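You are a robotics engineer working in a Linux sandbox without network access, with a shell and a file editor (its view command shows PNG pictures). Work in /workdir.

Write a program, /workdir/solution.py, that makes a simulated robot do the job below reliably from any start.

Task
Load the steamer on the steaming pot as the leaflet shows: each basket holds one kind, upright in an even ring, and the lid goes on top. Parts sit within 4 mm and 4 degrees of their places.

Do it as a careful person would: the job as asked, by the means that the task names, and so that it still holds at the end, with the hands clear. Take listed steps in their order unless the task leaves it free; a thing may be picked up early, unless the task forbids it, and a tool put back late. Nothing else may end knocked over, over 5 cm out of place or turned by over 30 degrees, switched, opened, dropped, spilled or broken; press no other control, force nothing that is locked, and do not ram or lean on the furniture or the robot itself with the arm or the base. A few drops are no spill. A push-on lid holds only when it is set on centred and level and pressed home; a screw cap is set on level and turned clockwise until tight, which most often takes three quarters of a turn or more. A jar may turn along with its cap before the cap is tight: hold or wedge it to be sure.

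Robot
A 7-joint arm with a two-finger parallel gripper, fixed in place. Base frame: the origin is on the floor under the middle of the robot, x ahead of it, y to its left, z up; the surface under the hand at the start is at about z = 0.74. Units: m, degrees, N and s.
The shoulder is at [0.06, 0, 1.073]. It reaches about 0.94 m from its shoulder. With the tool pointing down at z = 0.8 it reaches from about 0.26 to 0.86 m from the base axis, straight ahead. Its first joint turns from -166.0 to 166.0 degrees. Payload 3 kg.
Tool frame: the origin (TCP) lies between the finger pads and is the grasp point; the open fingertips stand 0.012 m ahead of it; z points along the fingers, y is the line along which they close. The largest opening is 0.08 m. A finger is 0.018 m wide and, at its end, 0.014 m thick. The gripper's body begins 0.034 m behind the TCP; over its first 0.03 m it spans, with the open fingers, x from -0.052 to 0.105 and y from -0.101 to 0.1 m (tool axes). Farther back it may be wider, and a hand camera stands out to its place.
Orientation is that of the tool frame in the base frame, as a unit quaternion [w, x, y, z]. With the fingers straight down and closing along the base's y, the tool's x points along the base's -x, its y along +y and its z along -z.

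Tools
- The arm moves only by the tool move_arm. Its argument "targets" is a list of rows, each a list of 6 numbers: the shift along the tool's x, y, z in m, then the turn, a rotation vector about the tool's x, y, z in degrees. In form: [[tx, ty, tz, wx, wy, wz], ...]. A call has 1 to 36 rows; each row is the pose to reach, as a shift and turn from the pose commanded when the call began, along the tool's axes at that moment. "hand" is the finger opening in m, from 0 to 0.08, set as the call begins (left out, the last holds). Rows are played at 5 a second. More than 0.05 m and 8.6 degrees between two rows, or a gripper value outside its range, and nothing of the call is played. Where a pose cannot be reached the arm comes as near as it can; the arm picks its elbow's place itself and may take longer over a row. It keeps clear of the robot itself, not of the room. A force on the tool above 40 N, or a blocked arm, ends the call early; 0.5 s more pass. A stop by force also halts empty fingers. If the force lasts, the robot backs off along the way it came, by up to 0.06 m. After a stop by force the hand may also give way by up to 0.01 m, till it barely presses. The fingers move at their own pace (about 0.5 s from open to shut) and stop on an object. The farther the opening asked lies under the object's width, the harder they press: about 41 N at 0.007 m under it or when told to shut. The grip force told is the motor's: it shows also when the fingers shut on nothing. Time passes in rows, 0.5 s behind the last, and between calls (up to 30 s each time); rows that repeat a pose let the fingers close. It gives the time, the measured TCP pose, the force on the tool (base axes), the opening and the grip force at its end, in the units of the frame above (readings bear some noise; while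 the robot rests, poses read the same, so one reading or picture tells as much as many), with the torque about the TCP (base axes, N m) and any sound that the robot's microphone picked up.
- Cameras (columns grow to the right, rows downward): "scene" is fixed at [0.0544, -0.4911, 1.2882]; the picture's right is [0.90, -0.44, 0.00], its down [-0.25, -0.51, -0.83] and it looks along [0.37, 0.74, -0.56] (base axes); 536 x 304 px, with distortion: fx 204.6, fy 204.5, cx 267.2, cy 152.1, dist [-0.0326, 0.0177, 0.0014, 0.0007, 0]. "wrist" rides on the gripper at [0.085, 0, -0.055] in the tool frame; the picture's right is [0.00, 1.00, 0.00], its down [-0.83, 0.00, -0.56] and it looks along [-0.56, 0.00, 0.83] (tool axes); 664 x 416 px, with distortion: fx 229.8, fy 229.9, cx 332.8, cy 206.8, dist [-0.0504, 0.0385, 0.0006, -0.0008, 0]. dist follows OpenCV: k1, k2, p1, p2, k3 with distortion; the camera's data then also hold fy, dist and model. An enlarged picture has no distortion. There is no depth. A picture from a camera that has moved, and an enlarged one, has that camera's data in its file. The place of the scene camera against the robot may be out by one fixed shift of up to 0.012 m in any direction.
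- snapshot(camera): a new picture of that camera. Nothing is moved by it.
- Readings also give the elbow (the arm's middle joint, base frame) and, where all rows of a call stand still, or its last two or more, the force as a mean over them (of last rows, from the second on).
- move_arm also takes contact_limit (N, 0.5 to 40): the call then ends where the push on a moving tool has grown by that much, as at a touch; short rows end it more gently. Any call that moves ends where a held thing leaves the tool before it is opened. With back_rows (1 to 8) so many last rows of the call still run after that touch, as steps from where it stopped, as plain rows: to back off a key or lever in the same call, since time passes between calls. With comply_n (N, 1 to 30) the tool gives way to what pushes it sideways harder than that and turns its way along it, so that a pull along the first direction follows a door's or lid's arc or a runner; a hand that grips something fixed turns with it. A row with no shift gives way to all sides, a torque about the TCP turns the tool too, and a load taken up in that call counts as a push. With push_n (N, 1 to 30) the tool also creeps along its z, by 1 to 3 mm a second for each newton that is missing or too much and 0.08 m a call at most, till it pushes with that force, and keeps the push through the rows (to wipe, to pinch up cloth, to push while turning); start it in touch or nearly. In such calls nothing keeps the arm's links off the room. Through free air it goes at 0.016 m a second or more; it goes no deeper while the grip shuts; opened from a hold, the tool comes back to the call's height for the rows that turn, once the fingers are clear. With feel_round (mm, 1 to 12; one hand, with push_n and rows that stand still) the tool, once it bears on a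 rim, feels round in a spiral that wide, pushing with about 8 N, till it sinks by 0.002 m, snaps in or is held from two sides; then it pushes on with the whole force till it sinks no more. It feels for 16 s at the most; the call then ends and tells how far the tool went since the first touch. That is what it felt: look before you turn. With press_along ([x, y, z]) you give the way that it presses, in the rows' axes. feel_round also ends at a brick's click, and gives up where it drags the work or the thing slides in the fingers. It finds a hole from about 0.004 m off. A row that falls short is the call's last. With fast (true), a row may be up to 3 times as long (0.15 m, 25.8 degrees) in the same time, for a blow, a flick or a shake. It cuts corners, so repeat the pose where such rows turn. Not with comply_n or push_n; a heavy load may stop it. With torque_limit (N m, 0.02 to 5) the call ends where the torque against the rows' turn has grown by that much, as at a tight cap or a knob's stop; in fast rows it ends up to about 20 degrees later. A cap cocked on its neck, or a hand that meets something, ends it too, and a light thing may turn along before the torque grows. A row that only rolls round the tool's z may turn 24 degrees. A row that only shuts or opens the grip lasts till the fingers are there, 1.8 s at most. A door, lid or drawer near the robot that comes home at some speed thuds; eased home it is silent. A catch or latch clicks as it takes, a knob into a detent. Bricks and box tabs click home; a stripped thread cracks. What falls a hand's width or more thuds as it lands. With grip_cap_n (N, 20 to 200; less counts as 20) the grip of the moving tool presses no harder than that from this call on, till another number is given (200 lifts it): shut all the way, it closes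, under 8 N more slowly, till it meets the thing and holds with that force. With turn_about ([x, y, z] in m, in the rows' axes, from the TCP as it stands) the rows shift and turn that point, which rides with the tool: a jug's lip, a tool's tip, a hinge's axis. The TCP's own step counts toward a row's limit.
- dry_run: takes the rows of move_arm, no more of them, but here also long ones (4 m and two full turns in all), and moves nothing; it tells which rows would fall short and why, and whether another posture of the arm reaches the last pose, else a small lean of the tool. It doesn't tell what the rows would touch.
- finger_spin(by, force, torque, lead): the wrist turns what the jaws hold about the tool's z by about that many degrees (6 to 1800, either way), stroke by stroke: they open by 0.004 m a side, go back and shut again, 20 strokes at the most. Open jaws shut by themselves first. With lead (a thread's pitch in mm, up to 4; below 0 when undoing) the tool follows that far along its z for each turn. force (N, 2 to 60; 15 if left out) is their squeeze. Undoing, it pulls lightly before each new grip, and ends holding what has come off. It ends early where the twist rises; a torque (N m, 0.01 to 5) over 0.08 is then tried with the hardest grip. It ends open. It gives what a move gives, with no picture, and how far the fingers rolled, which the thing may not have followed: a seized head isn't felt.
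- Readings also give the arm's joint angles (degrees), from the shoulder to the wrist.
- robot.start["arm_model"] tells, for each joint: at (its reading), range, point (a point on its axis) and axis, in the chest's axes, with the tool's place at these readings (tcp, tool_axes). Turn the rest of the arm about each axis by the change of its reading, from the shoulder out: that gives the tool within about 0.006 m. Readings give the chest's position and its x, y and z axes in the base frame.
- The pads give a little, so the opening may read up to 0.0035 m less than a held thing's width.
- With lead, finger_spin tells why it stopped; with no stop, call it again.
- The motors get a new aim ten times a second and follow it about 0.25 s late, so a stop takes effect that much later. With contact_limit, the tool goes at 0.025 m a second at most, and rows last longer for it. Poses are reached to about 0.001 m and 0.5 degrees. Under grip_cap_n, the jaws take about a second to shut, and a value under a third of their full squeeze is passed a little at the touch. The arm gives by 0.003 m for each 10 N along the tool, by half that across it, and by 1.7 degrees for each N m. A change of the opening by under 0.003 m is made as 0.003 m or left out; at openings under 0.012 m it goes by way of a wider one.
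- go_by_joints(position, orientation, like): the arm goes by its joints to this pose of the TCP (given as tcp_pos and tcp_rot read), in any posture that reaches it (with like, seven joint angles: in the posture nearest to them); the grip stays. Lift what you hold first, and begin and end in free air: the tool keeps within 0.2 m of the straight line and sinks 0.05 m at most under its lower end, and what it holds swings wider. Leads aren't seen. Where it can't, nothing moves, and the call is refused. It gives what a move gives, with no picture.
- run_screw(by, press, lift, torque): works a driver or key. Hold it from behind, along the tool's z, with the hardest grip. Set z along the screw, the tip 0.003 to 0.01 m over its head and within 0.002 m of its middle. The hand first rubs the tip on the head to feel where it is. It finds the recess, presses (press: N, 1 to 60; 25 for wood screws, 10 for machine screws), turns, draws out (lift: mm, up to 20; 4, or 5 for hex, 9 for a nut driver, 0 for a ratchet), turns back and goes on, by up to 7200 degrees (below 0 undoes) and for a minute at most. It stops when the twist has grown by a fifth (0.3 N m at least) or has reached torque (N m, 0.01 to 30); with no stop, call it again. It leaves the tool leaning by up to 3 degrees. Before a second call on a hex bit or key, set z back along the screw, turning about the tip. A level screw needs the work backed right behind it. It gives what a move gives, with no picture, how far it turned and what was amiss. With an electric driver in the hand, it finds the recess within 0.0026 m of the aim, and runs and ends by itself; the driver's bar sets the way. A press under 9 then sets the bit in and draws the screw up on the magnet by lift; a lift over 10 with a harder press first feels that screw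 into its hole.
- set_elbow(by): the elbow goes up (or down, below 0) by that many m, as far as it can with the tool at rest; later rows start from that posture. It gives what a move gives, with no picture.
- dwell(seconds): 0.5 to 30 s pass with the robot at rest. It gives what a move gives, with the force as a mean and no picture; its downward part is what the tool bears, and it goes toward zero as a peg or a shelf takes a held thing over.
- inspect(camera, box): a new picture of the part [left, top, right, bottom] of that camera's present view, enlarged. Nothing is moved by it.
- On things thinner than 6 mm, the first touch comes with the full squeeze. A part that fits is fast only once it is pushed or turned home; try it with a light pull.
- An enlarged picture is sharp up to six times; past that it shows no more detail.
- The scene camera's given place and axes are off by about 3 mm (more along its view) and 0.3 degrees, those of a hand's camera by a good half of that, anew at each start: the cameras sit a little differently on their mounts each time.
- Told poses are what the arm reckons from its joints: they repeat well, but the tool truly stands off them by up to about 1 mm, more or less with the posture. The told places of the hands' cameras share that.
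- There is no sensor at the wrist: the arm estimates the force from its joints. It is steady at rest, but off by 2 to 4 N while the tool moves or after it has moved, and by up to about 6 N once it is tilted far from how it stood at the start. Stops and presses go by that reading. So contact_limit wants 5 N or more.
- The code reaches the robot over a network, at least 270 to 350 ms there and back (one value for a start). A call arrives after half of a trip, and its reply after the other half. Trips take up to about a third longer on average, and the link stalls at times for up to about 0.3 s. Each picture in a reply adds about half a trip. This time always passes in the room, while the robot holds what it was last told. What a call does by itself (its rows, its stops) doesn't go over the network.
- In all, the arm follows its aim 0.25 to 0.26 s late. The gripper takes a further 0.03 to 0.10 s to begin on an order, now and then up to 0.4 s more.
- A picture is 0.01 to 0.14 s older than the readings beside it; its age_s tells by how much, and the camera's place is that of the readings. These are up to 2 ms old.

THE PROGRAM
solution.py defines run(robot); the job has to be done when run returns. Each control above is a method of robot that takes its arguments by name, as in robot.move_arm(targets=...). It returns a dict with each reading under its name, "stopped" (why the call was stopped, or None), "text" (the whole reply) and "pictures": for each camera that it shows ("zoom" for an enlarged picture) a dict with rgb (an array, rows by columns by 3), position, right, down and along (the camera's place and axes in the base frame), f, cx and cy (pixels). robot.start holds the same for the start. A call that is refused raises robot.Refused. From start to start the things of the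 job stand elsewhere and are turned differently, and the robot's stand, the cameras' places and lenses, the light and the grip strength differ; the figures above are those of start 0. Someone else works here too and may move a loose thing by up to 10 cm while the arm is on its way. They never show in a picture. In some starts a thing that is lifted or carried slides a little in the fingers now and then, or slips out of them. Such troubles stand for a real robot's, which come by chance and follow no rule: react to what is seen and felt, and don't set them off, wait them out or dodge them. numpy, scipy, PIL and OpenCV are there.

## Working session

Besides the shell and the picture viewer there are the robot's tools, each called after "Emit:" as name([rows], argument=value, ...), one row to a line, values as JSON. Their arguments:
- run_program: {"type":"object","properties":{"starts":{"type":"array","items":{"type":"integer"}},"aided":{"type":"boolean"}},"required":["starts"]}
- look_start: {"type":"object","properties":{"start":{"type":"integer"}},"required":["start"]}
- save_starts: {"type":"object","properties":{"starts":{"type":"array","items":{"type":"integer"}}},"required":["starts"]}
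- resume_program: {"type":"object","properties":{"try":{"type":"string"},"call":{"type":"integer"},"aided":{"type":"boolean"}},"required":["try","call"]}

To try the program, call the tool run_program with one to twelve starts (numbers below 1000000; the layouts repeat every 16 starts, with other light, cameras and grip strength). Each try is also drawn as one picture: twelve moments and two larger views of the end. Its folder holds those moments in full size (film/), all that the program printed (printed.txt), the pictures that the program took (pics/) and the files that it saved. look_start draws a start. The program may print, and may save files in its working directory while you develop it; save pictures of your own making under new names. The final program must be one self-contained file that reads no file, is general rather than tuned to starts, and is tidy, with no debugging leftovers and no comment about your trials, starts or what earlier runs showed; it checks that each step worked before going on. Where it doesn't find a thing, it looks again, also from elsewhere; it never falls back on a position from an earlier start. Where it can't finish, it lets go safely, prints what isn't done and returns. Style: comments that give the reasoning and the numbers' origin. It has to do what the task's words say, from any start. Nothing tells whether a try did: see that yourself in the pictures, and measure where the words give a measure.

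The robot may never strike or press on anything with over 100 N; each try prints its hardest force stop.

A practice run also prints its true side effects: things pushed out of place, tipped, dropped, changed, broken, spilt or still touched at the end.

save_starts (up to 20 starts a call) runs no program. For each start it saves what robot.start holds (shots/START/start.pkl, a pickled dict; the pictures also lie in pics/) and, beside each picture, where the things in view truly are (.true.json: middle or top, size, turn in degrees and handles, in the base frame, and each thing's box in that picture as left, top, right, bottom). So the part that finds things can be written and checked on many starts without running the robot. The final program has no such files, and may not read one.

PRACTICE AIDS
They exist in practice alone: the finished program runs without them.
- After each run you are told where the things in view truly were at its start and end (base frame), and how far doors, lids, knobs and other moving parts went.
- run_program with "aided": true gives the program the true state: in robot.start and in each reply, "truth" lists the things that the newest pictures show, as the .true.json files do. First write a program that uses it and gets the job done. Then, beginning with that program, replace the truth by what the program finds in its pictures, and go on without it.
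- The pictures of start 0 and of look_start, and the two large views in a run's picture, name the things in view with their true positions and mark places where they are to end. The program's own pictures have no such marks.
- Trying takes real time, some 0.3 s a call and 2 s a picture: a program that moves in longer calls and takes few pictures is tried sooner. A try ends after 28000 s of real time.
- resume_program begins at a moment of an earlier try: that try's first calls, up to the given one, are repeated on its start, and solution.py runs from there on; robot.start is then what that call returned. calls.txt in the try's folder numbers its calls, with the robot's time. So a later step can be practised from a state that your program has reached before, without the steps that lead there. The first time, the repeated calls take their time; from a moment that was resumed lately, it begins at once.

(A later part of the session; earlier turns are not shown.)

```bash
cd /workdir && cat src/p4_scene.py
```

```text
# ---------------------------------------------------------------------------------------------
# The table and what stands on it
# ---------------------------------------------------------------------------------------------

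# Maps of the table have cells of 4 mm and cover all that the arm can reach in front and beside it.
CELL = 4 * MM
MAP_CORNER = np.array([-0.3, -1.1, 0.0])
MAP = MAP_CORNER + CELL * np.dstack([*np.mgrid[:350, :550], np.zeros((350, 550))])
MAP_REACH = np.linalg.norm((MAP - SHOULDER)[..., :2], axis=-1)
NEARBY = CELL * np.dstack([*np.mgrid[-22:23, -22:23], np.zeros((45, 45))])      # a small map

# Exposures are evened out so that the table has this log brightness.  The slate is that much
# darker, and a white bun as much brighter.
TABLE_SHADE, SLATE_SHADE = 4.85, 0.45

TABLE_EDGE = 0.03           # the table's blue side makes its outline up to this much too wide
FAR = 0.08                  # things farther off than this are of no concern to the hand

# The leaflet on its stand, measured in pictures.
LEAFLET_WIDTH, LEAFLET_TOP, LEAFLET_LEAN = 0.43, 0.27, 29.0


def on_map(image, points):
    """A map's values under the points."""
    cells = (points[..., :2] - MAP_CORNER[:2]) / CELL
    return np.nan_to_num(look_up(image.astype(np.float32), cells[..., ::-1]))


def disc(radius, hole=-1.0):
    reach = int(radius / CELL)
    distance = CELL * np.hypot(*np.mgrid[-reach:reach + 1, -reach:reach + 1])
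    return ((distance <= radius) & (distance > hole)).astype(np.float32)


def inside(mask, margin):
    return cv2.erode(mask, disc(margin).astype(np.uint8)) > 0


def mean_over(image, kernel):
    return cv2.filter2D(image.astype(np.float32), -1, kernel / kernel.sum())


def peaks(score, least, spacing):
    """The cells where a map is best within that spacing, with their scores, the best first."""
    score, found = score.copy(), []
    while score.max() > least:
        cell = np.unravel_index(score.argmax(), score.shape)
        found.append((cell, score[cell]))
        cv2.circle(score, (int(cell[1]), int(cell[0])), int(spacing / CELL), 0, -1)
    return found


def largest_patch(mask):
    """The cells of a mask's largest connected patch, once specks and threads are taken off."""
    mask = cv2.morphologyEx(mask.astype(np.uint8), cv2.MORPH_OPEN, np.ones((3, 3)))
    count, labels, sizes, _ = cv2.connectedComponentsWithStats(mask)
    if count < 2:
        raise Setback("the table or the slate is not in the pictures")
    return np.argwhere(labels == 1 + sizes[1:, cv2.CC_STAT_AREA].argmax())


def table_pixels(picture):
    """The table is the largest blue thing in view."""
    colours = picture.colours[np.isfinite(picture.colours[..., 0])]
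    blueness = colours[:, 2] - colours[:, 1]
    return colours[blueness > max(0.2, 0.65 * np.percentile(blueness, 95))]


def dumpling_likeness(kind, seen):
    """Seen from above, half of an open dumpling is filling, so its wrapper counts for more."""
    return kind.colour.likeness(seen) * (1.6 if kind is YELLOW else 1)


def likeness_on_table(kind, seen):
    """The slate and the floor have a white bun's hue, but only the bun is brighter than the table."""
    bright = np.nan_to_num(np.clip((seen[..., 0] - TABLE_SHADE) / 0.25, 0, 1))
    return dumpling_likeness(kind, seen) * (bright if kind is WHITE else 1)


def dumplings_in(basket, kind, pictures):
    """Roughly where dumplings of that kind lie in a basket.  Each one found is left out of the
    pictures before the next is looked for."""
    within = np.linalg.norm(NEARBY, axis=-1) < BASKET_INNER - 0.5 * kind.radius
    found = []
    for _ in range(dict(LAYERS)[kind]):
        filled = within * np.mean([mean_over(dumpling_likeness(kind, picture.sample(
            basket.at(BASKET_FLOOR + 0.02) + NEARBY)), disc(kind.radius)) for picture in pictures], axis=0)
        for cell, _ in peaks(filled, 0.4, 1.0):
            guess = Thing(kind, basket.at(BASKET_FLOOR) + NEARBY[cell], UP)
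            found.append(centred(pictures, guess, leeway(16, 16, 2)))
            pictures = [picture.without([found[-1].hull(2 * MM)]) for picture in pictures]
    return found


@dataclass
class Slab:
    """An upright box: its middle, its bearing and its half sizes."""
    middle: np.ndarray
    turn: float
    half: np.ndarray

    def excess(self, points):
        return np.abs((points - self.middle) @ self.axes.T) - self.half

    @property
    def axes(self):
        return np.array([heading(self.turn), heading(self.turn + 90), UP])

    def distance(self, points):
        return beyond(*np.moveaxis(self.excess(points), -1, 0))

    def hull(self, margin=0.0):
        signs = np.array(list(itertools.product((-1, 1), repeat=3)))
        return self.middle + signs * (self.half + margin) @ self.axes


@dataclass
class Leaflet:
    """The middle of the leaflet's lower edge, and the bearing in which a reader faces it."""
    foot: np.ndarray
    facing: float

    def distance(self, points):
        right, back, up = np.moveaxis(
            (points - self.foot) @ np.array([heading(self.facing - 90), heading(self.facing), UP]).T, -1, 0)
        lean = np.radians(LEAFLET_LEAN)
        return beyond(up * np.sin(lean) - back * np.cos(lean), np.abs(right) - LEAFLET_WIDTH / 2,
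                      np.maximum(up - LEAFLET_TOP, back - 0.25))

    def hull(self, margin=0.0):
        top = LEAFLET_TOP * (UP + np.tan(np.radians(LEAFLET_LEAN)) * heading(self.facing))
        return np.array([self.foot + side * (LEAFLET_WIDTH / 2 + margin) * heading(self.facing - 90) + corner
                         for side in (-1, 1)
                         for corner in (-margin * heading(self.facing), top + margin * UP, top * [1, 1, 0])])


class Survey:
    """Finds things in a sweep of pictures from above, by laying each picture onto level maps."""

    def __init__(self, pictures, height):
        self.height = height
        self.pictures = [picture for picture in pictures if len(table_pixels(picture)) > 8000]
        if not self.pictures:
            raise Setback("the table is not in the pictures")
        for picture in self.pictures:
            picture.colours[..., 0] += TABLE_SHADE - np.median(table_pixels(picture)[:, 0])
        views = self.views(0.0)
        self.open_table = np.max([TABLE.likeness(seen) for seen, _ in views], axis=0)
        outline = cv2.convexHull(largest_patch(self.open_table > 0.5)[:, ::-1].astype(np.int32))
        self.table = cv2.fillConvexPoly(np.zeros(MAP.shape[:2], np.uint8), outline, 1)

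    def views(self, above):
        """Each picture's colours on a level plane, and a weight that favours steep views."""
        plane = MAP + (self.height + above) * UP
        views = []
        for picture in self.pictures:
            seen = picture.sample(plane)
            steep = unit(picture.origin - plane)[..., 2] ** 4
            views.append((seen, np.where(np.isfinite(seen[..., 0]), steep, 0)))
        return views

    @staticmethod
    def slate_in(seen):
        dark = np.clip((TABLE_SHADE + 0.05 - seen[..., 0]) / 0.15, 0, 1)
        return SLATE.likeness(seen) * np.nan_to_num(dark)

    def slate(self):
        views = self.views(SLATE_THICKNESS)
        share = (sum(self.slate_in(seen) * weight for seen, weight in views)
                 / (sum(weight for _, weight in views) + 0.01))
        cells = largest_patch(cv2.erode(self.table, np.ones((5, 5))) * share > 0.5)
        middle, size, turn = cv2.minAreaRect(cells.astype(np.float32))
        return Slab(MAP_CORNER + np.r_[np.multiply(middle, CELL), self.height], turn,
                    np.r_[np.multiply(size, CELL) / 2, SLATE_THICKNESS])

    def spots(self, above, likeness, radius, least):
        """Places where a disc has some colour, with the table or the slate and no more of that
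        colour round it."""
        ring = disc(radius + 22 * MM, radius + 8 * MM)
        total, weights = 0.0, 0.03
        for seen, weight in self.views(above):
            slate = self.slate_in(seen)
            like = likeness(seen) * (1 - slate)
            alone = np.clip(mean_over(TABLE.likeness(seen) + slate, ring) / 0.55, 0, 1) * np.clip(
                1.3 - 2.5 * mean_over(like, ring), 0, 1)
            weight = cv2.erode(weight, disc(0.7 * radius).astype(np.uint8))
            total = total + weight * np.minimum(mean_over(like, disc(radius)), 1) * alone
            weights = weights + weight
        score = cv2.erode(self.table, np.ones((5, 5))) * (MAP_REACH < 1.0) * total / weights
        return [(MAP[cell] + self.height * UP, value)
                for cell, value in peaks(score, least, min(2.4 * radius, radius + 60 * MM))]

    def dumplings(self, kind, slate):
        return [Thing(kind, foot + SLATE_THICKNESS * UP * (slate.distance(foot) <= 0), UP, score=score)
                for foot, score in self.spots(0.02, partial(likeness_on_table, kind), kind.radius, 0.45)]

    def bamboo(self):
        """The baskets and the lid; only a basket shows slats."""
        things = []
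        for foot, score in self.spots(0.035, BAMBOO.likeness, BASKET.radius, 0.5):
            stripes = max(slat_direction([picture], Thing(BASKET, foot, UP))[1]
                          for picture in sorted(self.pictures, key=lambda p: apart(p.origin, foot))[:5])
            things.append(Thing(BASKET if stripes > 0.05 else LID, foot, UP, score=score))
        return things

    def pot(self, bamboo):
        """The steel disc of the pot's size that stands with the baskets, if there is one."""
        for foot, _ in self.spots(0.045, STEEL.likeness, POT.radius, 0.4):
            if any(0.15 < apart(foot, thing.foot) < 0.4 for thing in bamboo):
                return Thing(POT, foot, UP)
        return None

    def leaflet(self, pot):
        """The leaflet stands behind the pot; the table shows before its foot and past its ends."""
        half = LEAFLET_WIDTH / 2
        marks = [(side, sign * depth, -sign) for side in np.linspace(-0.9, 0.9, 10) * half
                 for depth in mm(3, 10, 25) for sign in (-1, 1)]
        marks += [(side * (half + sign * depth), 0.008, 2 * sign) for side in (-1, 1)
                  for depth in mm(4, 12, 30) for sign in (-1, 1)]
        right, back, sign = np.array(marks).T

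        def feet(trials):
            return pot.foot + trials[:, 1:2] * heading(trials[:, 0]) + trials[:, 2:] * heading(trials[:, 0] - 90)

        def score(trials):
            points = (feet(trials)[:, None] + back[:, None] * heading(trials[:, :1])
                      + right[:, None] * heading(trials[:, :1] - 90))
            return on_map(self.open_table, points) @ sign

        best = search(score, [azimuth(pot.foot), 0.22, 0.0], [50, 0.12, 0.2], count=6000)
        return Leaflet(feet(best[None])[0], best[0])

    def clutter(self, known):
        """Points that fill whatever else stands on the table: a column reaches as high as no
        picture shows the table, or a known thing, through it."""
        hulls = [thing.hull(15 * MM) for thing in known]
        clear = [np.float32(picture.covered_by(hulls) | cv2.erode(
            np.uint8(TABLE.likeness(picture.colours) > 0.3), np.ones((3, 3)))) for picture in self.pictures]
        points = MAP[inside(self.table, TABLE_EDGE + 0.015)] + self.height * UP
        columns = [np.zeros((1, 3))]
        for _ in range(20):
            points = points + 8 * MM * UP
            for picture, mask in zip(self.pictures, clear):
                points = points[~(look_up(mask, picture.project(points)) > 0.5)] if len(points) else points
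            columns.append(points)
        return cKDTree(np.vstack(columns))


class Scene:
    """What is known to stand on the table, and how much room it leaves."""

    def __init__(self):
        self.height = TABLE_HEIGHT
        self.table = self.slate = self.leaflet = self.clutter = None
        self.stack = []         # the pot and what has been set on it for good
        self.loaded = []        # the dumplings in the top basket
        self.loose = []

    def remove(self, thing):
        self.loose = [other for other in self.loose if other is not thing]
        self.loaded = [other for other in self.loaded if other is not thing]

    def handles(self):
        pot = self.stack[0]
        return Slab(pot.at(HANDLE_HEIGHT), pot.turn, mm(26, 107, 8))

    def room(self, points, without=None):
        """How far each point lies from all but the ground and the one thing left out."""
        middle = points.reshape(-1, 3).mean(axis=0)
        spread = np.linalg.norm(points - middle, axis=-1).max()
        things = [thing for thing in self.stack + self.loaded + self.loose if thing is not without
                  and np.linalg.norm(thing.middle - middle) < spread + 1.2 * thing.kind.radius + FAR]
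        clutter = self.clutter.query(points, distance_upper_bound=FAR)[0] - 5 * MM
        return np.min([np.minimum(clutter, FAR)] + [
            thing.distance(points) for thing in [self.leaflet, self.handles(), *things]], axis=0)

    def above_ground(self, points):
        """Height over the table or the slate, whose edges are known to about 3 mm."""
        on_slate = self.slate.excess(points)[..., :2].max(axis=-1) < 3 * MM
        return points[..., 2] - self.height - SLATE_THICKNESS * on_slate

    def ground_under(self, middle):
        """The least and the greatest height of a dumpling's lowest point.  With its middle past
        the slate's edge, it tips till it touches the table."""
        for thing in self.loose + self.stack[-1:]:
            if thing.kind is BASKET and apart(middle, thing.foot) < BASKET_INNER:
                return thing.foot[2] + BASKET_FLOOR + np.zeros(2)
        past = self.slate.excess(middle)[:2].max()
        return self.height + SLATE_THICKNESS * (past < mm(-7, 7))

    def singled_out(self, pictures, piece):
        """The pictures without what stands before a dumpling, and without others of its kind."""
        others = [thing for thing in self.stack + self.loaded + self.loose
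                  if thing.kind is not piece.kind
                  or np.linalg.norm(thing.middle - piece.middle) > piece.kind.radius]
        hulls = [(thing, hull) for thing in others for hull in thing.convex_pieces()
                 if apart(thing.foot, piece.foot) < 0.2]
        return [picture.without([
            hull for thing, hull in hulls if thing.kind is piece.kind
            or (hull[:, 2].max() > piece.middle[2]
                and (hull.mean(axis=0) - piece.middle)[:2] @ (picture.origin - piece.middle)[:2] > 0)], 2)
            for picture in pictures]

    def note_neighbours(self, piece, pictures):
        """Add the unknown dumplings that close pictures show within the fingers' reach of a piece:
        someone may have put one there since the survey."""
        known = [thing.hull(6 * MM) for thing in [self.leaflet, self.handles(), *self.stack, *self.loose]
                 if thing.distance(piece.middle) < 0.1]
        within = ((np.linalg.norm(NEARBY, axis=-1) < 0.07)
                  * on_map(inside(self.table, TABLE_EDGE), piece.middle + NEARBY))
        views = []
        for picture in pictures:
            seen = picture.without(known).sample(piece.middle + NEARBY)
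            shade = picture.colours[..., 0] + SLATE_SHADE * (SLATE.likeness(picture.colours) > 0.5)
            views.append(seen + [TABLE_SHADE - np.nanmedian(shade), 0, 0])
        for kind in DUMPLINGS:
            like = np.max([likeness_on_table(kind, seen) for seen in views], axis=0)
            filled = within * mean_over(like, disc(kind.radius))
            self.loose += [Thing(kind, np.r_[piece.middle[:2], piece.lowest] + NEARBY[cell], UP, score=0)
                           for cell, _ in peaks(filled, 0.4, 0.04)]

    def share_seen(self, eye, thing):
        """How much of a dumpling's outline no other thing hides from an eye."""
        sight = unit(eye - thing.middle)
        outline = replace(thing, foot=thing.middle, axis=sight).circle(0.8 * thing.kind.radius, 0, 10)[0]
        rays = outline[:, None] + unit(eye - outline)[:, None] * np.arange(0.005, 0.1, 0.004)[:, None]
        return (self.room(rays, without=thing) > 0).all(axis=1).mean()

    def free_spots(self, start):
        """Level places in easy reach where a dumpling has room all round, with what speaks against
        each: little room, and a long way from the start."""
        points = MAP + self.height * UP
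        fit = (inside(self.table, 0.07) & (MAP_REACH > 0.38) & (MAP_REACH < 0.7)
               & (np.abs(self.slate.excess(points)[..., :2].max(axis=-1)) > 0.035)
               & (np.linalg.norm(points - self.stack[0].foot, axis=-1) > 0.21))
        points[..., 2] -= self.above_ground(points)
        room = np.zeros(fit.shape)
        room[fit] = self.room(points[fit] + 0.015 * UP)
        merit = (room > 0.04) * (10 + room / 0.02 - np.linalg.norm(points - start, axis=-1) / 0.15)
        return [(points[cell], merit.max() - value) for cell, value in peaks(merit, 0.0, 0.04)[:20]]
```

```bash
cd /workdir && sed -n 1,420p src/p5_job.py
```

```text
# ---------------------------------------------------------------------------------------------
# Moving among the things, and looking at them
# ---------------------------------------------------------------------------------------------

APPROACH = 0.05             # the hand comes and goes straight along its fingers for this far
CREDIBLE = 0.4              # share of a part's edges that must suit a pose; a true one gets 0.6 to 1
SURVEY_HEIGHT = 1.12        # of the TCP: a hand's width over the leaflet and the finished steamer


class Camera:
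    """Takes the wrist camera's pictures and knows its colour cast and its error on its mount."""

    def __init__(self, arm):
        self.arm = arm
        data, tool = arm.robot.start["pictures"]["wrist"], axes_of(arm.pose)
        self.place = (data["position"] - arm.pose[:3]) @ tool
        self.axes = np.array([data["right"], data["down"], data["along"]]) @ tool
        self.focal, self.centre = data["f"], np.array([data["cx"], data["cy"]])
        self.corner = np.array(np.shape(data["rgb"])[1::-1]) - 1
        self.cast = np.zeros(3, np.float32)
        self.mount = np.zeros(6)

    def eye(self, pose):
        return pose[:3] + axes_of(pose) @ self.place

    def pose_to_see(self, point, distance, yaw, pitch, lower):
        """The pose that shows a point from that distance, so many degrees under the middle row."""
        tool = axes_of(make_pose(point, yaw, pitch))
        sight = heading(lower)[:2] @ self.axes[[2, 1]]
        return make_pose(point - tool @ (distance * sight + self.place), yaw, pitch)

    def picture(self, data):
        """A picture without the fingers and the gripper's front."""
        # The camera's place tells where the arm has settled since its last reading.
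        tool = np.array([data["right"], data["down"], data["along"]]).T @ self.axes
        self.arm.pose = pose_from(data["position"] - tool @ self.place, tool, self.arm.pose[3])
        picture = Picture(data, self.arm.pose)
        picture.remount(self.mount)
        picture.colours -= self.cast
        # The fingers are taken 2 mm farther in, where they squeeze what they hold out of shape.
        return picture.without([picture.pose[:3] + piece[piece[:, 2] > -45 * MM] @ axes_of(picture.pose).T
                                for piece in hand_pieces(self.arm.opening - 4 * MM)[:5]], 7)

    def snapshot(self):
        return self.picture(self.arm.robot.snapshot(camera="wrist")["pictures"]["wrist"])

    def zoom(self, thing, margin=0.02):
        """An enlarged picture of a thing and that margin round it."""
        pose = self.arm.pose
        local = (thing.hull(margin) - self.eye(pose)) @ axes_of(pose) @ self.axes.T
        pixels = self.centre + self.focal * local[:, :2] / np.maximum(local[:, 2:], 0.01)
        first = np.clip(pixels.min(axis=0), 0, self.corner - 60)
        last = np.clip(pixels.max(axis=0), first + 60, self.corner)
        box = [int(value) for value in (*first, *last)]
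        return self.picture(self.arm.robot.inspect(camera="wrist", box=box)["pictures"]["zoom"])

    def balance(self, pictures):
        """Take the colour cast out of these pictures and all later ones."""
        table = np.vstack([table_pixels(picture) for picture in pictures])
        if not len(table):
            raise Setback("the table is not in the pictures")
        change = np.r_[0.0, np.median(table[:, 1:], axis=0) - TABLE_HUE].astype(np.float32)
        self.cast += change
        for picture in pictures:
            picture.colours -= change


class Worker:
    """The arm, its camera and what it knows of the table."""

    def __init__(self, robot):
        self.arm = Arm(robot)
        self.camera = Camera(self.arm)
        self.scene = Scene()
        self.held = None        # the part in the hand, in tool axes
        self.source = None      # the pose at which it was taken
        self.surveys = 0
        self.false_alarms = []  # places where a close look did not find what the survey showed

    # -- planning ------------------------------------------------------------------------------

    def room(self, poses, points, without=None):
        """The least room of points that ride with the tool.  The ground's height is known far
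        better than the places of things, so a millimetre over it counts as four."""
        poses = np.atleast_2d(poses)
        points = poses[:, None, :3] + points @ axes_of(poses).transpose(0, 2, 1)
        return min(self.scene.room(points, without).min(), 4 * self.scene.above_ground(points).min())

    def arm_fits(self, pose):
        """Whether the joints allow a pose with the forearm clear of everything."""
        balls = self.arm.posture(pose)
        return balls is not None and self.scene.room(balls).min() > FOREARM_RADIUS + 12 * MM

    def cheapest(self, options, trouble):
        """Of (cost, pose, ...) options, the best once the slow trouble(pose, ...) is added."""
        best, lowest = None, np.inf
        for cost, *option in sorted(options, key=lambda option: option[0]):
            if cost >= lowest:
                break
            cost += trouble(*option)
            if cost < lowest:
                best, lowest = option, cost
        return best

    def tightness(self, pose, points, without=None, least=3 * MM, plenty=15 * MM):
        """What speaks against working at a pose: 0 with plenty of room, 3 with the least."""
        way = [backed(pose, share * APPROACH) for share in (0, 0.4, 1)]
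        room = self.room(way, points, without)
        if room < least or not (self.arm_fits(way[0]) and self.arm_fits(way[-1])):
            return np.inf
        return 3 * max(plenty - room, 0) / (plenty - least)

    def turning(self, yaw):
        """A small cost, so that the wrist does not turn more than it has to."""
        return abs(yaw - self.arm.pose[3]) / 300

    def still_held(self):
        """A dumpling's light grip can read as none, so then the camera has the last word."""
        if self.arm.squeeze > 0.6 or self.held.kind not in DUMPLINGS:
            return self.arm.squeeze > 0.6
        piece = out_of_tool(self.held, self.arm.pose)
        seen = self.camera.zoom(piece).sample(piece.circle(0.4 * piece.kind.radius, piece.kind.waist, 12)[0])
        return piece.kind.colour.likeness(seen).mean() > 0.2

    def move(self, *poses, **options):
        """A move that has to arrive, and with the held part."""
        why = self.arm.follow(poses, **options)
        if self.held and not self.still_held():
            name, self.held = self.held.kind.name, None
            self.arm.hand(max(self.arm.opening + 8 * MM, 0.02))
            raise Setback(f"the {name} slipped out of the fingers")
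        if why:
            raise Setback(f"the arm stopped: {why}")

    def travel(self, goal):
        """Go to a pose in free air: straight if that way is clear, else over the things."""
        start = self.arm.pose
        points = hand_points(self.arm.opening)
        if self.held:
            points = np.vstack([points, self.held.hull()])
        needed = min(0.02, 0.8 * self.room([start, goal], points))
        routes = [[start, goal]]
        for height in np.arange(max(start[2], goal[2]), SURVEY_HEIGHT + 0.08, 0.03):
            over = [make_pose([*pose[:2], height], pose[3]) for pose in (start, goal)]
            routes.append([start, *map(within_reach, over[:1] + subdivide(over, 0.05, 45)), goal])
        for route in routes:
            path = subdivide(route, 0.015, 8.0) or [goal]
            if self.room(path, points) >= needed and all(map(self.arm_fits, path[1:])):
                self.move(*route[1:])
                self.arm.raise_elbow()
                return
        raise Setback("there is no clear way for the hand")

    # -- looking -------------------------------------------------------------------------------

    def sweep(self, azimuths, radius, yaw):
        """Pictures from above, with the TCP that far out and the hand turned that far from the arm."""
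        pictures = []
        for angle in sorted(azimuths, reverse=azimuth(self.arm.pose) > np.mean(azimuths)):
            # At a pitch of 22 the fingers leave free all that lies straight under the camera.
            self.arm.swing(within_reach(make_pose(
                SHOULDER * [1, 1, 0] + radius * heading(angle) + SURVEY_HEIGHT * UP, angle + yaw, 22)))
            pictures.append(self.camera.snapshot().without(
                [thing.hull(3 * MM) for thing in self.scene.stack[1:]]))
        return pictures

    def rise(self):
        """Take the hand up to where it clears everything."""
        pose = self.arm.pose
        self.move(*map(within_reach, subdivide(
            [pose, make_pose([*pose[:2], SURVEY_HEIGHT], pose[3])], 0.05, 45)))

    def survey(self):
        """Look over the whole table, each time from other places, and note all that is on it."""
        scene = self.scene
        offset = wrap(11.0 * self.surveys, 30.0)
        self.surveys += 1
        self.rise()
        self.arm.hand(0.015)        # nearly shut fingers hide the least
        pictures = self.sweep(np.arange(-90, 91, 30) + offset, 0.56, 0)
        self.camera.balance(pictures)
        # With the hand turned round, the camera stands over the far half of the table.
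        angles = [azimuth(picture.pose) for picture in pictures if len(table_pixels(picture)) > 40000]
        if angles:
            pictures += self.sweep(np.arange(min(angles), max(angles) + 15, 25), 0.6, 180)
        survey = Survey(pictures, scene.height)
        scene.table, scene.slate, bamboo = survey.table, survey.slate(), survey.bamboo()
        open_pot = survey.pot(bamboo) if len(scene.stack) < 2 else None
        if open_pot:
            scene.stack = [open_pot]
        elif not scene.stack:
            raise Setback("the pot is not in the pictures")
        scene.leaflet = scene.leaflet or survey.leaflet(scene.stack[0])
        scene.loose = [thing for thing in bamboo if apart(thing.foot, scene.stack[0].foot) > 0.12]
        large = [scene.leaflet, *scene.stack, *scene.loose]
        scene.loose += [piece for kind in DUMPLINGS for piece in survey.dumplings(kind, scene.slate)
                        if min(thing.distance(piece.middle) for thing in large) > 0]
        for thing in scene.loose:
            thing.score -= 0.3 * sum(apart(thing.foot, place) < 0.015 for place in self.false_alarms)
        scene.clutter = survey.clutter([scene.slate, scene.leaflet, *scene.stack, *scene.loose])
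        self.arm.hand(0.06)
        if open_pot:
            self.measure_pot()

    def measure_pot(self):
        """See the pot from all round; that also shows how the camera sits on its mount."""
        scene, pot = self.scene, self.scene.stack[0]
        pictures = []
        for turn, distance, pitch in ((190, 0.2, 0), (180, 0.3, 25), (100, 0.2, 0), (10, 0.2, 0),
                                      (0, 0.3, 30), (-80, 0.2, 0)):
            self.travel(within_reach(self.camera.pose_to_see(
                pot.at(POT.height), distance, azimuth(pot.foot) + turn, pitch, -8)))
            pictures.append(self.camera.zoom(pot, 0.03))
        mount, found, agreed = calibrate(pictures, pot)
        if agreed < 0.6:
            raise Setback("the pot's rim does not show clearly")
        self.camera.mount = mount
        # The bars' bearing is taken toward the right of one who reads the leaflet.
        right = scene.leaflet.facing - 90
        found.turn = right + wrap(handle_direction(pictures, found) - right, 180)
        scene.stack, scene.height = [found], found.foot[2]

    def two_views(self, thing):
        """Enlarged pictures of a thing from two sides."""
        small = thing.kind in DUMPLINGS
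        # (distance, pitch, degrees under the picture's middle), the best first.  A dumpling's
        # outline tells most from the side; a basket has to be seen down to its floor.
        views = (((0.175, 0, 10), (0.175, 20, 10), (0.23, 0, 0), (0.23, 25, 5), (0.3, 20, 0)) if small
                 else ((0.25, 20, -6), (0.25, 5, 0), (0.32, 20, -6)))
        target = thing.middle if small else thing.at(thing.kind.rims[0][1])
        points = hand_points(self.arm.opening)

        def trouble(pose):
            if not self.arm_fits(pose) or self.room(pose, points) < 0.02:
                return np.inf
            return 6 * (1 - self.scene.share_seen(self.camera.eye(pose), thing)) if small else 0.0

        pictures = []
        for _ in range(2):
            options = []
            for rank, (distance, pitch, lower) in enumerate(views):
                for yaw in yaws_at(target, self.arm.pose[3], 15):
                    pose = self.camera.pose_to_see(target, distance, yaw, pitch, lower)
                    # Lines of sight 55 (35) degrees apart fix the depth as well as the rest.
                    narrow = sum(max((55 if small else 35) - angle_between(
                        unit(self.camera.eye(pose) - target), unit(other.origin - target)), 0)
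                        for other in pictures)
                    options.append((0.4 * rank + self.turning(yaw) + narrow / 12, pose))
            best = self.cheapest(options, trouble)
            if not best:
                raise Setback(f"the {thing.kind.name} cannot be seen from close by")
            self.travel(best[0])
            pictures.append(self.camera.zoom(thing, 0.025))
        return pictures

    def fit_lying(self, pictures, piece):
        """Take a dumpling's pose from the pictures, if they bear it out; gives how well they do."""
        found, agreed = find_dumpling(self.scene.singled_out(pictures, piece), piece,
                                      self.scene.ground_under)
        if agreed > CREDIBLE:
            piece.foot, piece.axis = found.foot, found.axis
        return agreed

    def measure(self, thing):
        """Measure a thing from close by; gives the pictures."""
        pictures = self.two_views(thing)
        if thing.kind in DUMPLINGS:
            agreed = self.fit_lying(pictures, thing)
        else:
            on_table = thing.foot[2] < self.scene.height + 0.01
            found, agreed = (find_round(pictures, thing, leeway(35, 35, 3), 1) if on_table
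                             else find_round(pictures, thing, leeway(12, 12, 8), 7))
            if agreed > CREDIBLE:
                # What shows within 1.5 degrees of level rests on something level.
                rim = thing.kind.rims[0][1]
                thing.axis = found.axis if found.tilt > 1.5 else UP
                thing.foot = found.at(rim) - rim * thing.axis
        if agreed <= CREDIBLE:
            self.false_alarms.append(thing.foot)
            raise Setback(f"the {thing.kind.name} is not where it was")
        return pictures

    def confirm(self, thing):
        """A last look on the way in: someone may have moved the thing since it was measured."""
        if thing.kind not in DUMPLINGS:
            found, agreed = find_round([self.camera.zoom(thing)], thing, leeway(4, 4, 2), 1)
        elif self.scene.share_seen(self.camera.eye(self.arm.pose), thing) > 0.6:
            found, agreed = fit_dumpling(self.scene.singled_out([self.camera.zoom(thing)], thing),
                                         thing, near(thing, leeway(1, 1, 0.5), 2))
        else:
            return
        if agreed < CREDIBLE or apart(found.middle, thing.middle) > 4 * MM:
            raise Setback(f"the {thing.kind.name} is not where it was")

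    def look_at_held(self):
        """See where the part now lies in the hand.  One picture tells little along its line of
        sight, so the part is taken to lie as it was gripped unless that does not suit the picture."""
        pictures = [self.camera.zoom(out_of_tool(self.held, self.arm.pose))]
        pose, axes = self.arm.pose, axes_of(self.arm.pose)
        guess = out_of_tool(self.held, pose)
        if guess.kind is BASKET:
            # Closing on the curved wall swivels a basket about the grip; its slats show how far.
            swivel = wrap(slat_direction(pictures, guess)[0] - guess.turn, 180)
            guess = out_of_tool(self.held, pose + [0, 0, 0, swivel, 0, 0])
        if guess.kind in DUMPLINGS:
            pictures = self.scene.singled_out(pictures, guess)
            found, agreed = fit_dumpling(pictures, guess, near(guess, leeway(0.1, 0.1, 0.3, axes), 1))
        else:
            found, agreed = find_round(pictures, guess, leeway(1.5, 1, 4, axes), 2.5)
        if agreed < 0.7:
            slid = leeway(3, 1, 14, axes)
            other, better = (fit_dumpling(pictures, centred(pictures, guess, slid), near(guess, slid / 4, 1))
                             if guess.kind in DUMPLINGS else find_round(pictures, guess, slid, 10))
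            if better > agreed + 0.15:
                found, agreed = other, better
        if agreed < CREDIBLE:
            raise Setback(f"the {guess.kind.name} does not show in the hand")
        if found.kind is BASKET:
            found.turn = slat_direction(pictures, found)[0]
        self.held = into_tool(found, pose)
        return found

    # -- gripping ------------------------------------------------------------------------------

    def close_on(self, thing):
        """A dumpling is pressed by about 1 N for each mm, and the jaws' own play is half a mm:
        where the grip comes out too light, close again, tighter."""
        kind, grip = thing.kind, 0.0
        if kind in DUMPLINGS:
            grip = kind.grip + thing.width(axes_of(self.arm.pose)[:, 1]) - 2 * kind.radius
        for tighter in mm(0, 1, 2):
            self.arm.hand(max(grip - tighter, 0.0))
            self.arm.settle()
            if self.arm.squeeze > 1.2:
                return
            self.arm.hand(max(grip + 7 * MM, 0.02))
        raise Setback(f"the fingers missed the {kind.name}")

    def take(self, thing, grip, opening):
        """Come in along the fingers, looking again on the way, close on the thing and lift it."""
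        arm = self.arm
        arm.hand(opening)
        self.travel(backed(grip, APPROACH))
        self.confirm(thing)
        self.move(grip, step=0.01, contact_limit=10)
        self.confirm(thing)
        self.close_on(thing)
        self.held, self.source = into_tool(thing, arm.pose), arm.pose
        if thing.kind in DUMPLINGS:     # closing centres it between the pads
            self.held.foot[1] -= self.held.middle[1]
        self.scene.remove(thing)
        self.move(backed(arm.pose, APPROACH), step=0.015)

    def let_go(self, pose, opening):
        """Lower the held part to a pose of the tool, open and leave.  Gives the part as it was left."""
        self.move(backed(pose, 0.012), step=0.01, contact_limit=10)
        # A touch in the last stretch is the part meeting what it is to stand on.
        self.arm.follow([pose], step=0.004, contact_limit=8)
        thing, self.held = out_of_tool(self.held, self.arm.pose), None
        self.arm.hand(opening)
        self.move(backed(self.arm.pose, APPROACH), step=0.015)
        return thing


# ---------------------------------------------------------------------------------------------
# The job
# ---------------------------------------------------------------------------------------------

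# With its fingers at the table, the hand can pitch from -25 (camera down) to 45 degrees, and a
# few millimetres higher up to 55.
PITCHES = np.arange(-25, 56, 5.0)
WALL_GRIP = (75.7 * MM, 41 * MM)    # middle of a basket's wall, 15 mm under its rim
KNOB_GRIP = 49 * MM                 # the fingertips stay 3 mm over the lid's dome
RING_SLACK = 2 * MM                 # half of what is allowed; the basket's own error comes on top


def misplacement(piece, places):
    """How far a dumpling is from each place.  A degree of tilt counts as a mm, and heights are
    measured to 3 mm."""
    off = piece.foot - places
    return (np.linalg.norm(off[:, :2], axis=1) + np.maximum(np.abs(off[:, 2]) - 3 * MM, 0)
            + piece.tilt * MM)


def awkwardness(piece):
    """What speaks against letting a dumpling, given in tool axes, go at each of PITCHES.  Within
    its tipping angle it rights itself; beyond that it is best laid on its side."""
    kind = piece.kind
    upward = axes_of(PITCHES[:, None] * [0, 0, 0, 0, 1, 0])[:, 2]
    tilts = np.degrees(np.arccos(np.clip(upward @ piece.axis, -1, 1)))
    return np.abs(PITCHES) / 40 + np.where(tilts < kind.tipping, 7 * (tilts / kind.tipping) ** 2,
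                                           15 + np.abs(tilts - kind.lying) / 12)


class Job(Worker):
    """The leaflet's steps."""

    # -- dumplings -----------------------------------------------------------------------------

    def plan_grip(self, piece, pitches=PITCHES):
        """The best (pose, opening) at which to take a dumpling so that it can be stood upright."""
        kind, options = piece.kind, []
        for yaw, pitch in itertools.product(yaws_at(piece.foot, bearing(piece.axis), 10), pitches):
            pose = make_pose(piece.at(kind.waist if piece.tilt < 60 else kind.height / 2.4), yaw, pitch)
            side = axes_of(pose)[:, 1]
            # Pads that do not meet it square hold it poorly; that serves only to get it clear.
            skew = abs(side @ piece.axis)
            cost = self.turning(yaw) + 4 * skew + 10 * (skew >= SQUARE) + abs(pitch) / 40
            if piece.tilt < UPRIGHT:
                cost += abs(pitch) / 12 + 1.5 * (abs(pitch) > 10)
            else:
                cost += awkwardness(into_tool(piece, pose)).min()
            # The pads reach 12 mm past the TCP; the waist best lies about halfway there.
            options += [(cost + 0.4 * i + 0.8 * j, backed(pose, back), piece.width(side) + spare)
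                        for i, back in enumerate(mm(5, 7, 9)) for j, spare in enumerate(mm(14, 6))]
        return self.cheapest(options, lambda pose, opening: self.tightness(
            pose, hand_points(opening), piece, least=0.0 if piece in self.scene.loaded else 3 * MM))

    def take_dumpling(self, piece):
        pictures = self.measure(piece)
```

```bash
cd /workdir && sed -n 420,900p src/p5_job.py; cat work/dev.py work/mk.sh work/ed.py work/w.py
```

```text
        pictures = self.measure(piece)
        if piece in self.scene.loose:
            self.scene.note_neighbours(piece, pictures)
        plan = self.plan_grip(piece)
        if not plan:
            self.false_alarms.append(piece.foot)
            raise Setback(f"the hand has no room at a {piece.kind.name}")
        self.take(piece, *plan)

    def release_pose(self, spot, yaw, pitch, drop):
        """The pose that holds the dumpling's middle over a spot, its lowest point that far up."""
        piece = out_of_tool(self.held, make_pose(np.zeros(3), yaw, pitch))
        return make_pose(spot + drop * UP - [*piece.middle[:2], piece.lowest], yaw, pitch)

    def set_aside(self):
        """Put the held dumpling on a free spot, as nearly upright as the hand can turn it."""
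        opening = self.arm.opening + 16 * MM
        points, costs, options = hand_points(opening), awkwardness(self.held), []
        for spot, against in self.scene.free_spots(self.arm.pose[:3]):
            for yaw, k in itertools.product(yaws_at(spot, azimuth(spot), 30), np.argsort(costs)[:7]):
                pose = self.release_pose(spot, yaw, PITCHES[k], 0.0)
                options += [(costs[k] + against + self.turning(yaw) + drop / (4 * MM),
                             shifted(pose, drop * UP), spot) for drop in mm(1.5, 4, 7, 10)]

        def trouble(pose, spot):
            piece, cost = out_of_tool(self.held, pose), self.tightness(pose, points)
            if piece.tilt < piece.kind.tipping or cost == np.inf:
                return cost
            # To stand it up from there, the hand will have to lean right over toward its top.
            return cost + min([10] + [
                self.tightness(make_pose(spot + 0.02 * UP, yaw, pitch), points)
                for turn, pitch in ((180, -25), (0, 45))
                for yaw in yaws_at(spot, bearing(piece.axis) + turn)])

        plan = self.cheapest(options, trouble)
        if not plan:
            raise Setback(f"there is no free spot for a {self.held.kind.name}")
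        self.travel(backed(plan[0], APPROACH))
        piece = self.let_go(plan[0], opening)
        self.scene.loose.append(piece)
        return piece

    def set_in_basket(self, place):
        """Stand the held dumpling on its place, with the fingers along the ring."""
        kind = self.held.kind
        opening = 2 * kind.radius + 4 * MM
        pitch = min(PITCHES, key=lambda pitch: out_of_tool(self.held, make_pose(UP, 0, pitch)).tilt)
        outward = bearing(place - self.scene.stack[-1].foot)
        options = [(self.turning(yaw), self.release_pose(place, yaw, pitch, 1 * MM))
                   for yaw in yaws_at(place, outward, 10)]
        points = hand_points(opening)
        plan = self.cheapest(options, lambda pose: self.tightness(pose, points, least=0.0, plenty=6 * MM))
        if plan:
            self.travel(backed(plan[0], APPROACH))
        if not plan or self.look_at_held().tilt > UPRIGHT:
            return False
        self.scene.loaded.append(self.let_go(self.release_pose(place, *plan[0][3:5], 1 * MM), opening))
        return True

    def bring(self, piece, place):
        """Bring a dumpling to its place; one that cannot be gripped from above, upright, is first
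        stood on a free spot and gripped anew."""
        for _ in range(5):
            self.take_dumpling(piece)
            if piece.tilt < UPRIGHT and abs(self.arm.pose[4]) < 12 and self.set_in_basket(place):
                return
            piece = self.set_aside()
        raise Setback(f"a {piece.kind.name} will not stand up")

    def candidates(self, kind, count):
        """The loose parts of a kind that showed most plainly, no more of them than there can be."""
        found = [thing for thing in self.scene.loose if thing.kind is kind]
        return sorted(found, key=lambda thing: -thing.score)[:count]

    def clear_round_pot(self):
        """Move away the dumplings that the hand could not get at beside the growing steamer."""
        scene, pot = self.scene, self.scene.stack[0]
        for layer, (kind, count) in enumerate(LAYERS):
            for piece in self.candidates(kind, count):
                scene.stack = [pot] + [Thing(BASKET, pot.at(POT.height + i * BASKET.height), UP)
                                       for i in range(layer + 1)]
                hemmed = apart(piece.foot, pot.foot) < 0.15 or (
                    apart(piece.foot, pot.foot) < 0.32 and not self.plan_grip(piece, [0.0]))
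                scene.stack = [pot]
                if hemmed:
                    self.take_dumpling(piece)
                    self.set_aside()

    def look_into_basket(self, kind, count):
        """Measure the top basket's dumplings; gives its places, and how far each is from each."""
        scene, basket = self.scene, self.scene.stack[-1]
        pictures = self.measure(basket)
        places = basket.at(BASKET_FLOOR) + RING_RADIUS * heading(
            basket.turn + (np.arange(count) + 0.5) * 360 / count)
        scene.loaded = dumplings_in(basket, kind, pictures)
        doubtful = [piece for piece in scene.loaded if self.fit_lying(pictures, piece) < 0.5
                    or misplacement(piece, places).min() > RING_SLACK]
        for piece in doubtful:
            if self.fit_lying(self.two_views(piece), piece) <= CREDIBLE:
                scene.remove(piece)
        return places, np.reshape([misplacement(piece, places) for piece in scene.loaded], (-1, count))

    def fill(self, kind, count):
        """Load the top basket, looking after each dumpling whether all stand on their places."""
        scene, corrections = self.scene, 0
        for _ in range(count + 6):
            places, errors = self.look_into_basket(kind, count)
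            pairs = sorted(zip(*linear_sum_assignment(errors)), key=lambda pair: -errors[pair])
            # A ring that keeps needing help is given a little more slack.
            if pairs and errors[pairs[0]] > RING_SLACK * (1 if corrections < 2 else 1.5):
                corrections += 1
                self.bring(scene.loaded[pairs[0][0]], places[pairs[0][1]])
            elif len(pairs) == count:
                return
            else:
                spare = self.candidates(kind, count - len(pairs))
                if not spare:
                    raise Setback(f"a {kind.name} is missing")
                free = places[min(set(range(count)) - {place for _, place in pairs})]
                self.bring(min(spare, key=lambda piece: apart(piece.foot, free)), free)
        raise Setback(f"the ring of {kind.name}s is not even")

    # -- baskets and lid -----------------------------------------------------------------------

    def seat(self, kind):
        """Where the next part belongs: on the pot's axis, as far as the part under it lets it."""
        pot, top = self.scene.stack[0], self.scene.stack[-1]
        foot = top.at(top.kind.height - FOOT_DEPTH)
        foot[:2] += np.clip(pot.foot[:2] - foot[:2], -0.8 * MM, 0.8 * MM)
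        return Thing(kind, foot, UP, pot.turn)

    def seating_pose(self, part, pose, seat, turn):
        """The pose of the tool after the motion that turns the part by that much about the
        vertical, levels it and puts it on its seat."""
        rotation = (Rotation.from_rotvec(turn * UP, degrees=True)
                    * Rotation.from_rotvec(np.cross(part.axis, UP))).as_matrix()
        return pose_from(seat.foot + rotation @ (pose[:3] - part.foot), rotation @ axes_of(pose),
                         pose[3] + turn)

    def move_onto(self, part, seat):
        """Carry a basket by its wall, or the lid by its knob, and set it on its seat."""
        basket = part.kind is BASKET
        opening = 0.03 if basket else 0.05
        points, options = hand_points(opening), []
        for yaw, side in itertools.product(yaws_at(part.foot, 0, 10), (-1, 1) if basket else (0,)):
            axes = Rotation.from_rotvec(np.cross(UP, part.axis)).as_matrix() @ axes_of(make_pose(UP, yaw))
            grip = pose_from(part.at(WALL_GRIP[1] if basket else KNOB_GRIP)
                             + side * WALL_GRIP[0] * axes[:, 1], axes, yaw)
            for end in yaws_at(seat.foot, yaw + (seat.turn - part.turn) * basket, 180 if basket else 30):
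                options.append((self.turning(yaw) + abs(end - yaw) / 200, grip,
                                self.seating_pose(part, grip, seat, end - yaw)))
        plan = self.cheapest(options, lambda *poses: sum(
            self.tightness(pose, points, part, plenty=0.025) for pose in poses))
        if not plan:
            raise Setback(f"the hand has no room at the {part.kind.name}")
        self.take(part, plan[0], opening)
        self.travel(backed(plan[1], 0.6 * APPROACH))
        part = self.look_at_held()
        pose = self.seating_pose(part, self.arm.pose, seat, wrap(seat.turn - part.turn, 180) * basket)
        self.move(shifted(pose, 0.02 * UP))
        part = self.let_go(pose, opening)
        self.scene.loose.append(part)
        return part

    def add_to_stack(self, kind):
        """Set the next basket or the lid on the steamer, again if need be, till it sits true."""
        scene = self.scene
        seat = self.seat(kind)
        left = len(LAYERS) + 1 - len(scene.stack) if kind is BASKET else 1
        spare = self.candidates(kind, left)
        # If one is missing from the table, it was left on the steamer when something went wrong.
        if len(spare) < left:
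            spare = [replace(seat)]
            scene.loose += spare
        part = min(spare, key=lambda thing: apart(thing.foot, seat.foot))
        for attempt in range(5):
            pictures = self.measure(part)
            if kind is BASKET:
                part.turn = slat_direction(pictures, part)[0]
            # A third of the 4 mm and 4 degrees allowed, since the dumplings' errors come on top.
            slack = 1.3 if attempt < 3 else 2.5
            if (apart(part.foot, seat.foot) < slack * MM and abs(part.foot[2] - seat.foot[2]) < 2.5 * MM
                    and part.tilt < 1.5 and (kind is LID or abs(wrap(part.turn - seat.turn, 180)) < slack)):
                part.turn = seat.turn + wrap(part.turn - seat.turn, 180)
                scene.remove(part)
                scene.stack.append(part)
                scene.loaded = []
                return
            part = self.move_onto(part, seat)
        raise Setback(f"the {kind.name} will not sit true")

    # -- the whole -----------------------------------------------------------------------------

    def free_hand(self):
        """Draw back, and put down whatever the hand still holds."""
        arm = self.arm
        arm.follow([within_reach(backed(arm.pose, 0.6 * APPROACH))], step=0.015)
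        if self.held and self.held.kind in DUMPLINGS:
            self.set_aside()
        elif self.held:
            self.travel(backed(self.source, APPROACH))
            self.let_go(self.source, arm.opening + 0.025)

    def steps(self):
        yield "making room round the pot", self.clear_round_pot
        for number, (kind, count) in enumerate(LAYERS, 1):
            yield f"basket {number}", partial(self.add_to_stack, BASKET)
            yield f"the ring of {count} {kind.name}s", partial(self.fill, kind, count)
        yield "the lid", partial(self.add_to_stack, LID)


def run(robot):
    job = Job(robot)
    steps = list(job.steps())
    setbacks, surveyed = 0, False
    while steps and setbacks < 16:
        try:
            if not surveyed:
                if setbacks:
                    job.free_hand()
                job.survey()
                surveyed = True
            steps[0][1]()
            steps.pop(0)
        except (Setback, robot.Refused) as why:
            print(f"At {steps[0][0]}: {why}; looking again.")
            setbacks, surveyed = setbacks + 1, False
    if steps:
        with contextlib.suppress(Setback, robot.Refused):
            job.free_hand()
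        print("Not done: " + ", ".join(name for name, _ in steps) + ".")
    else:
        print("The steamer is loaded.")


# ---- development log ----
import time as _time, pickle as _pickle, traceback as _tb
_log=open('dev.txt','w',buffering=1); _T0=_time.time(); _state={}
np.set_printoptions(precision=1,suppress=True,linewidth=200)
def _say(*a): print('%6.1f'%_state['arm'].reading['time'] if 'arm' in _state else '', 'c%d p%d'%(_state.get('calls',0),_state.get('pics',0)),*a,file=_log)
def _t(t): return '%s %s tilt %.1f turn %.1f'%(t.kind.name[:6],t.foot*1e3,t.tilt,t.turn)
def _p(p): return str(np.r_[p[:3]*1e3,p[3:]])
def _truth(t):
    T=[x for x in _state.get('truth') or [] if x['name'].split()[-1]==t.kind.name.split()[-1] and (t.kind not in DUMPLINGS or t.kind.name.split()[0] in x['name'])]
    if not T: return ''
    c=t.at(t.kind.height/2); x=min(T,key=lambda x:np.linalg.norm(c-x['centre']))
    return ' | err %s true tilt %s yaw %s'%((c-x['centre'])*1e3,x['tilt'],x['yaw']) if np.linalg.norm(c-x['centre'])<.05 else ''
def _wrap(cls,name,after):
    f=getattr(cls,name) if cls else globals()[name]
    def g(*a,**k):
        r=f(*a,**k); after(r,*a,**k); return r
    if cls: setattr(cls,name,g)
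    else: globals()[name]=g
_wrap(Worker,'measure',lambda r,s,t,**k:_say('measure',_t(t),'ag %.2f'%_state['ag'],_truth(t)))
_wrap(Worker,'fit_lying',lambda r,s,p,t:r<.55 and _say(' fit_lying ag %.2f'%r,_t(t)))
_wrap(Scene,'note_neighbours',lambda r,s,p,P:[_say(' NEIGHBOUR',_t(t),_truth(t)) for t in s.loose if t.score==0 and apart(t.foot,p.foot)<.09])
_wrap(Worker,'confirm',lambda r,s,t:_say(' confirm','ag %.2f'%_state['ag']))
_wrap(None,'agreement',lambda r,*a:_state.update(ag=r))
_wrap(Worker,'look_at_held',lambda r,s:_say(' held: mid',s.held.middle*1e3,'axis',s.held.axis*57.3,_t(r),'ag %.2f'%_state['ag'],'F',s.arm.reading['grip_force'],_truth(r)))
_wrap(Worker,'take',lambda r,s,t,g,o:_say(' took',_p(g),'open %.0f gap %.1f F %.1f'%(o*1e3,s.arm.opening*1e3,s.arm.reading['grip_force']),'Fs',_state.pop('Fs',''),'mid',s.held.middle*1e3,'J',s.arm.reading['joint angles']))
_wrap(Worker,'let_go',lambda r,s,p,o:_say(' let go',_p(p),_t(r),_truth(r)))
_wrap(Worker,'survey',lambda r,s:_say('SURVEY h %.1f mount'%(s.scene.height*1e3),s.camera.mount*1e3,_t(s.scene.stack[0]),_truth(s.scene.stack[0]),'\n   '+' '.join('%s(%.0f,%.0f)%.2f'%(t.kind.name[0],*t.foot[:2]*1e3,t.score) for t in s.scene.loose),len(s.scene.clutter.data)))
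def _ring(r,s,kind,n):
    b=s.scene.stack[-1]; n=dict(LAYERS)[kind]; P=b.at(BASKET_FLOOR)+RING_RADIUS*heading(b.turn+(np.arange(n)+.5)*360/n)
    _say('RING',' '.join('%s t%.0f'%((t.foot-min(P,key=lambda p:apart(p,t.foot)))*1e3,t.tilt) for t in s.scene.loaded))
_wrap(Job,'look_into_basket',_ring)
_wrap(Job,'add_to_stack',lambda r,s,k:_say('STACKED',(s.scene.stack[-1].foot-s.scene.stack[0].foot)*1e3,'turn %.1f'%(s.scene.stack[-1].turn-s.scene.stack[0].turn)))
def _tail(t): return repr('|'.join(l for l in t.split('\n')[8:] if not l.startswith(('joints allow','chest','elbow','joint angles')))[:300])
def _fol(r,s,poses,**k):
    if r: _say('STOP',r,'goal',_p(poses[-1]),'at',_p(s.pose),s.reading['joint angles'],s.reading['force'],_tail(s.reading['text']))
_wrap(Arm,'follow',_fol)
def _sb(r,s,*a):
    _say('SETBACK',*a,'ag %.2f'%_state.get('ag',0)); _state['sb']=_state.get('sb',0)+1
    if _state['sb']>6: raise RuntimeError('too many setbacks')
_wrap(Setback,'__init__',_sb)
_wrap(Arm,'__init__',lambda r,s,robot:_state.update(arm=s))
class _Robot:
    def __init__(s,r): s.r=r; s.start=r.start; s.Refused=r.Refused
    def __getattr__(s,n):
        def g(**k):
            if _state.get('calls',0)>1100: raise RuntimeError('too many calls')
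            r=getattr(s.r,n)(**k); _state['calls']=_state.get('calls',0)+1; _state['pics']=_state.get('pics',0)+(n in('snapshot','inspect'))
            if n=='dwell' or n=='move_arm' and k.get('hand',1)<.0375 and r['grip_force']>.15: _state.setdefault('Fs',[]).append(r['grip_force'])
            if r.get('stopped') and not ('left the tool' in r['stopped'] and 1<r['grip_force']<4): _say('stopped',r['stopped'][:60],'F',r['grip_force'],'gap',r['finger_gap'])
            if r.get('truth'): _state['truth']=r['truth']
            if 'sound' in r['text'].lower() or 'heard' in r['text'].lower(): _say('SOUND',repr(r['text'][-200:]))
            return r
        return g
_run=run
def run(robot):
    try: _run(_Robot(robot))
    except Exception: _say(_tb.format_exc()); print(_tb.format_exc()[-600:])
    print('real %.0f'%(_time.time()-_T0))
cd /workdir; if [ "$1" = final ]; then cat src/p*.py > solution.py; else cat src/p*.py work/dev.py > solution.py; fi; python3 -m py_compile solution.py && wc -l solution.py; rm -rf __pycache__
def sub(path,old,new,count=1):
    path='/workdir/src/'+path if not path.startswith('work') else '/workdir/'+path
    s=open(path).read()
    assert s.count(old)>=1,('missing',old[:70])
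    assert count!=1 or s.count(old)==1,('many',old[:70])
    open(path,'w').write(s.replace(old,new))
def between(path,start,end,new):
    path='/workdir/src/'+path
    s=open(path).read(); i=s.index(start); j=s.index(end,i) if end else len(s)
    open(path,'w').write(s[:i]+new+s[j:])
H,A,S,C,J='p1_head.py','p2_arm.py','p3_see.py','p4_scene.py','p5_job.py'
exec(open('/workdir/work/r.py').read())
def head(name,k=0):
    L=open('/workdir/runs/%s/dev.txt'%name).read().split('\n'); I=[i for i,x in enumerate(L) if 'SURVEY' in x]; l=L[I[k]]
    m=re.search(r'pot \[([^\]]*)\] tilt \S+ turn (\S+)',l)
    return vec(re.search(r'mount \[([^\]]*)\]',l)[1])*MM,int(re.search(r' p(\d+)',l)[1]),Thing(POT,vec(m[1])*MM,UP,float(m[2])),sum('STACKED' in x for x in L[:I[k]])
def blank(P,os=(.015,)): return P.without([P.pose[:3]+piece[piece[:,2]>-45*MM]@axes_of(P.pose).T for o in os for piece in hand_pieces(o-.004)[:5]],7)
def sweep_pics(R,p):
    out=[]
    while p>0:
        if 'wrist' in R.files[p-1]: out.append(blank(R.pic(p)))
        elif out: break
        p-=1
    return out[::-1]
def stack_of(pot,n): return [pot]+[Thing(BASKET,pot.at(.052+.048*i),UP,pot.turn) for i in range(n)]
def job_of(name,baskets=0):
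    mount,p,pot,_=head(name); R=Run(name,mount)
    class Rb: start=pickle.load(open('/workdir/shots/%s/start.pkl'%name.split('start')[1],'rb')); Refused=Exception
    j=Job(Rb); sc=j.scene; sc.height=pot.foot[2]; sv=Survey(sweep_pics(R,p),sc.height)
    sc.table,sc.slate,sc.stack=sv.table,sv.slate(),[pot]; sc.leaflet=sv.leaflet(pot)
    sc.loose=sv.bamboo()+[x for k in DUMPLINGS for x in sv.dumplings(k,sc.slate) if x.score>.45 and sc.leaflet.distance(x.middle)>0 and pot.distance(x.middle)>0]
    sc.clutter=sv.clutter([sc.slate,sc.leaflet,pot,*sc.loose]); sc.stack=stack_of(pot,baskets)
    return j,R
```

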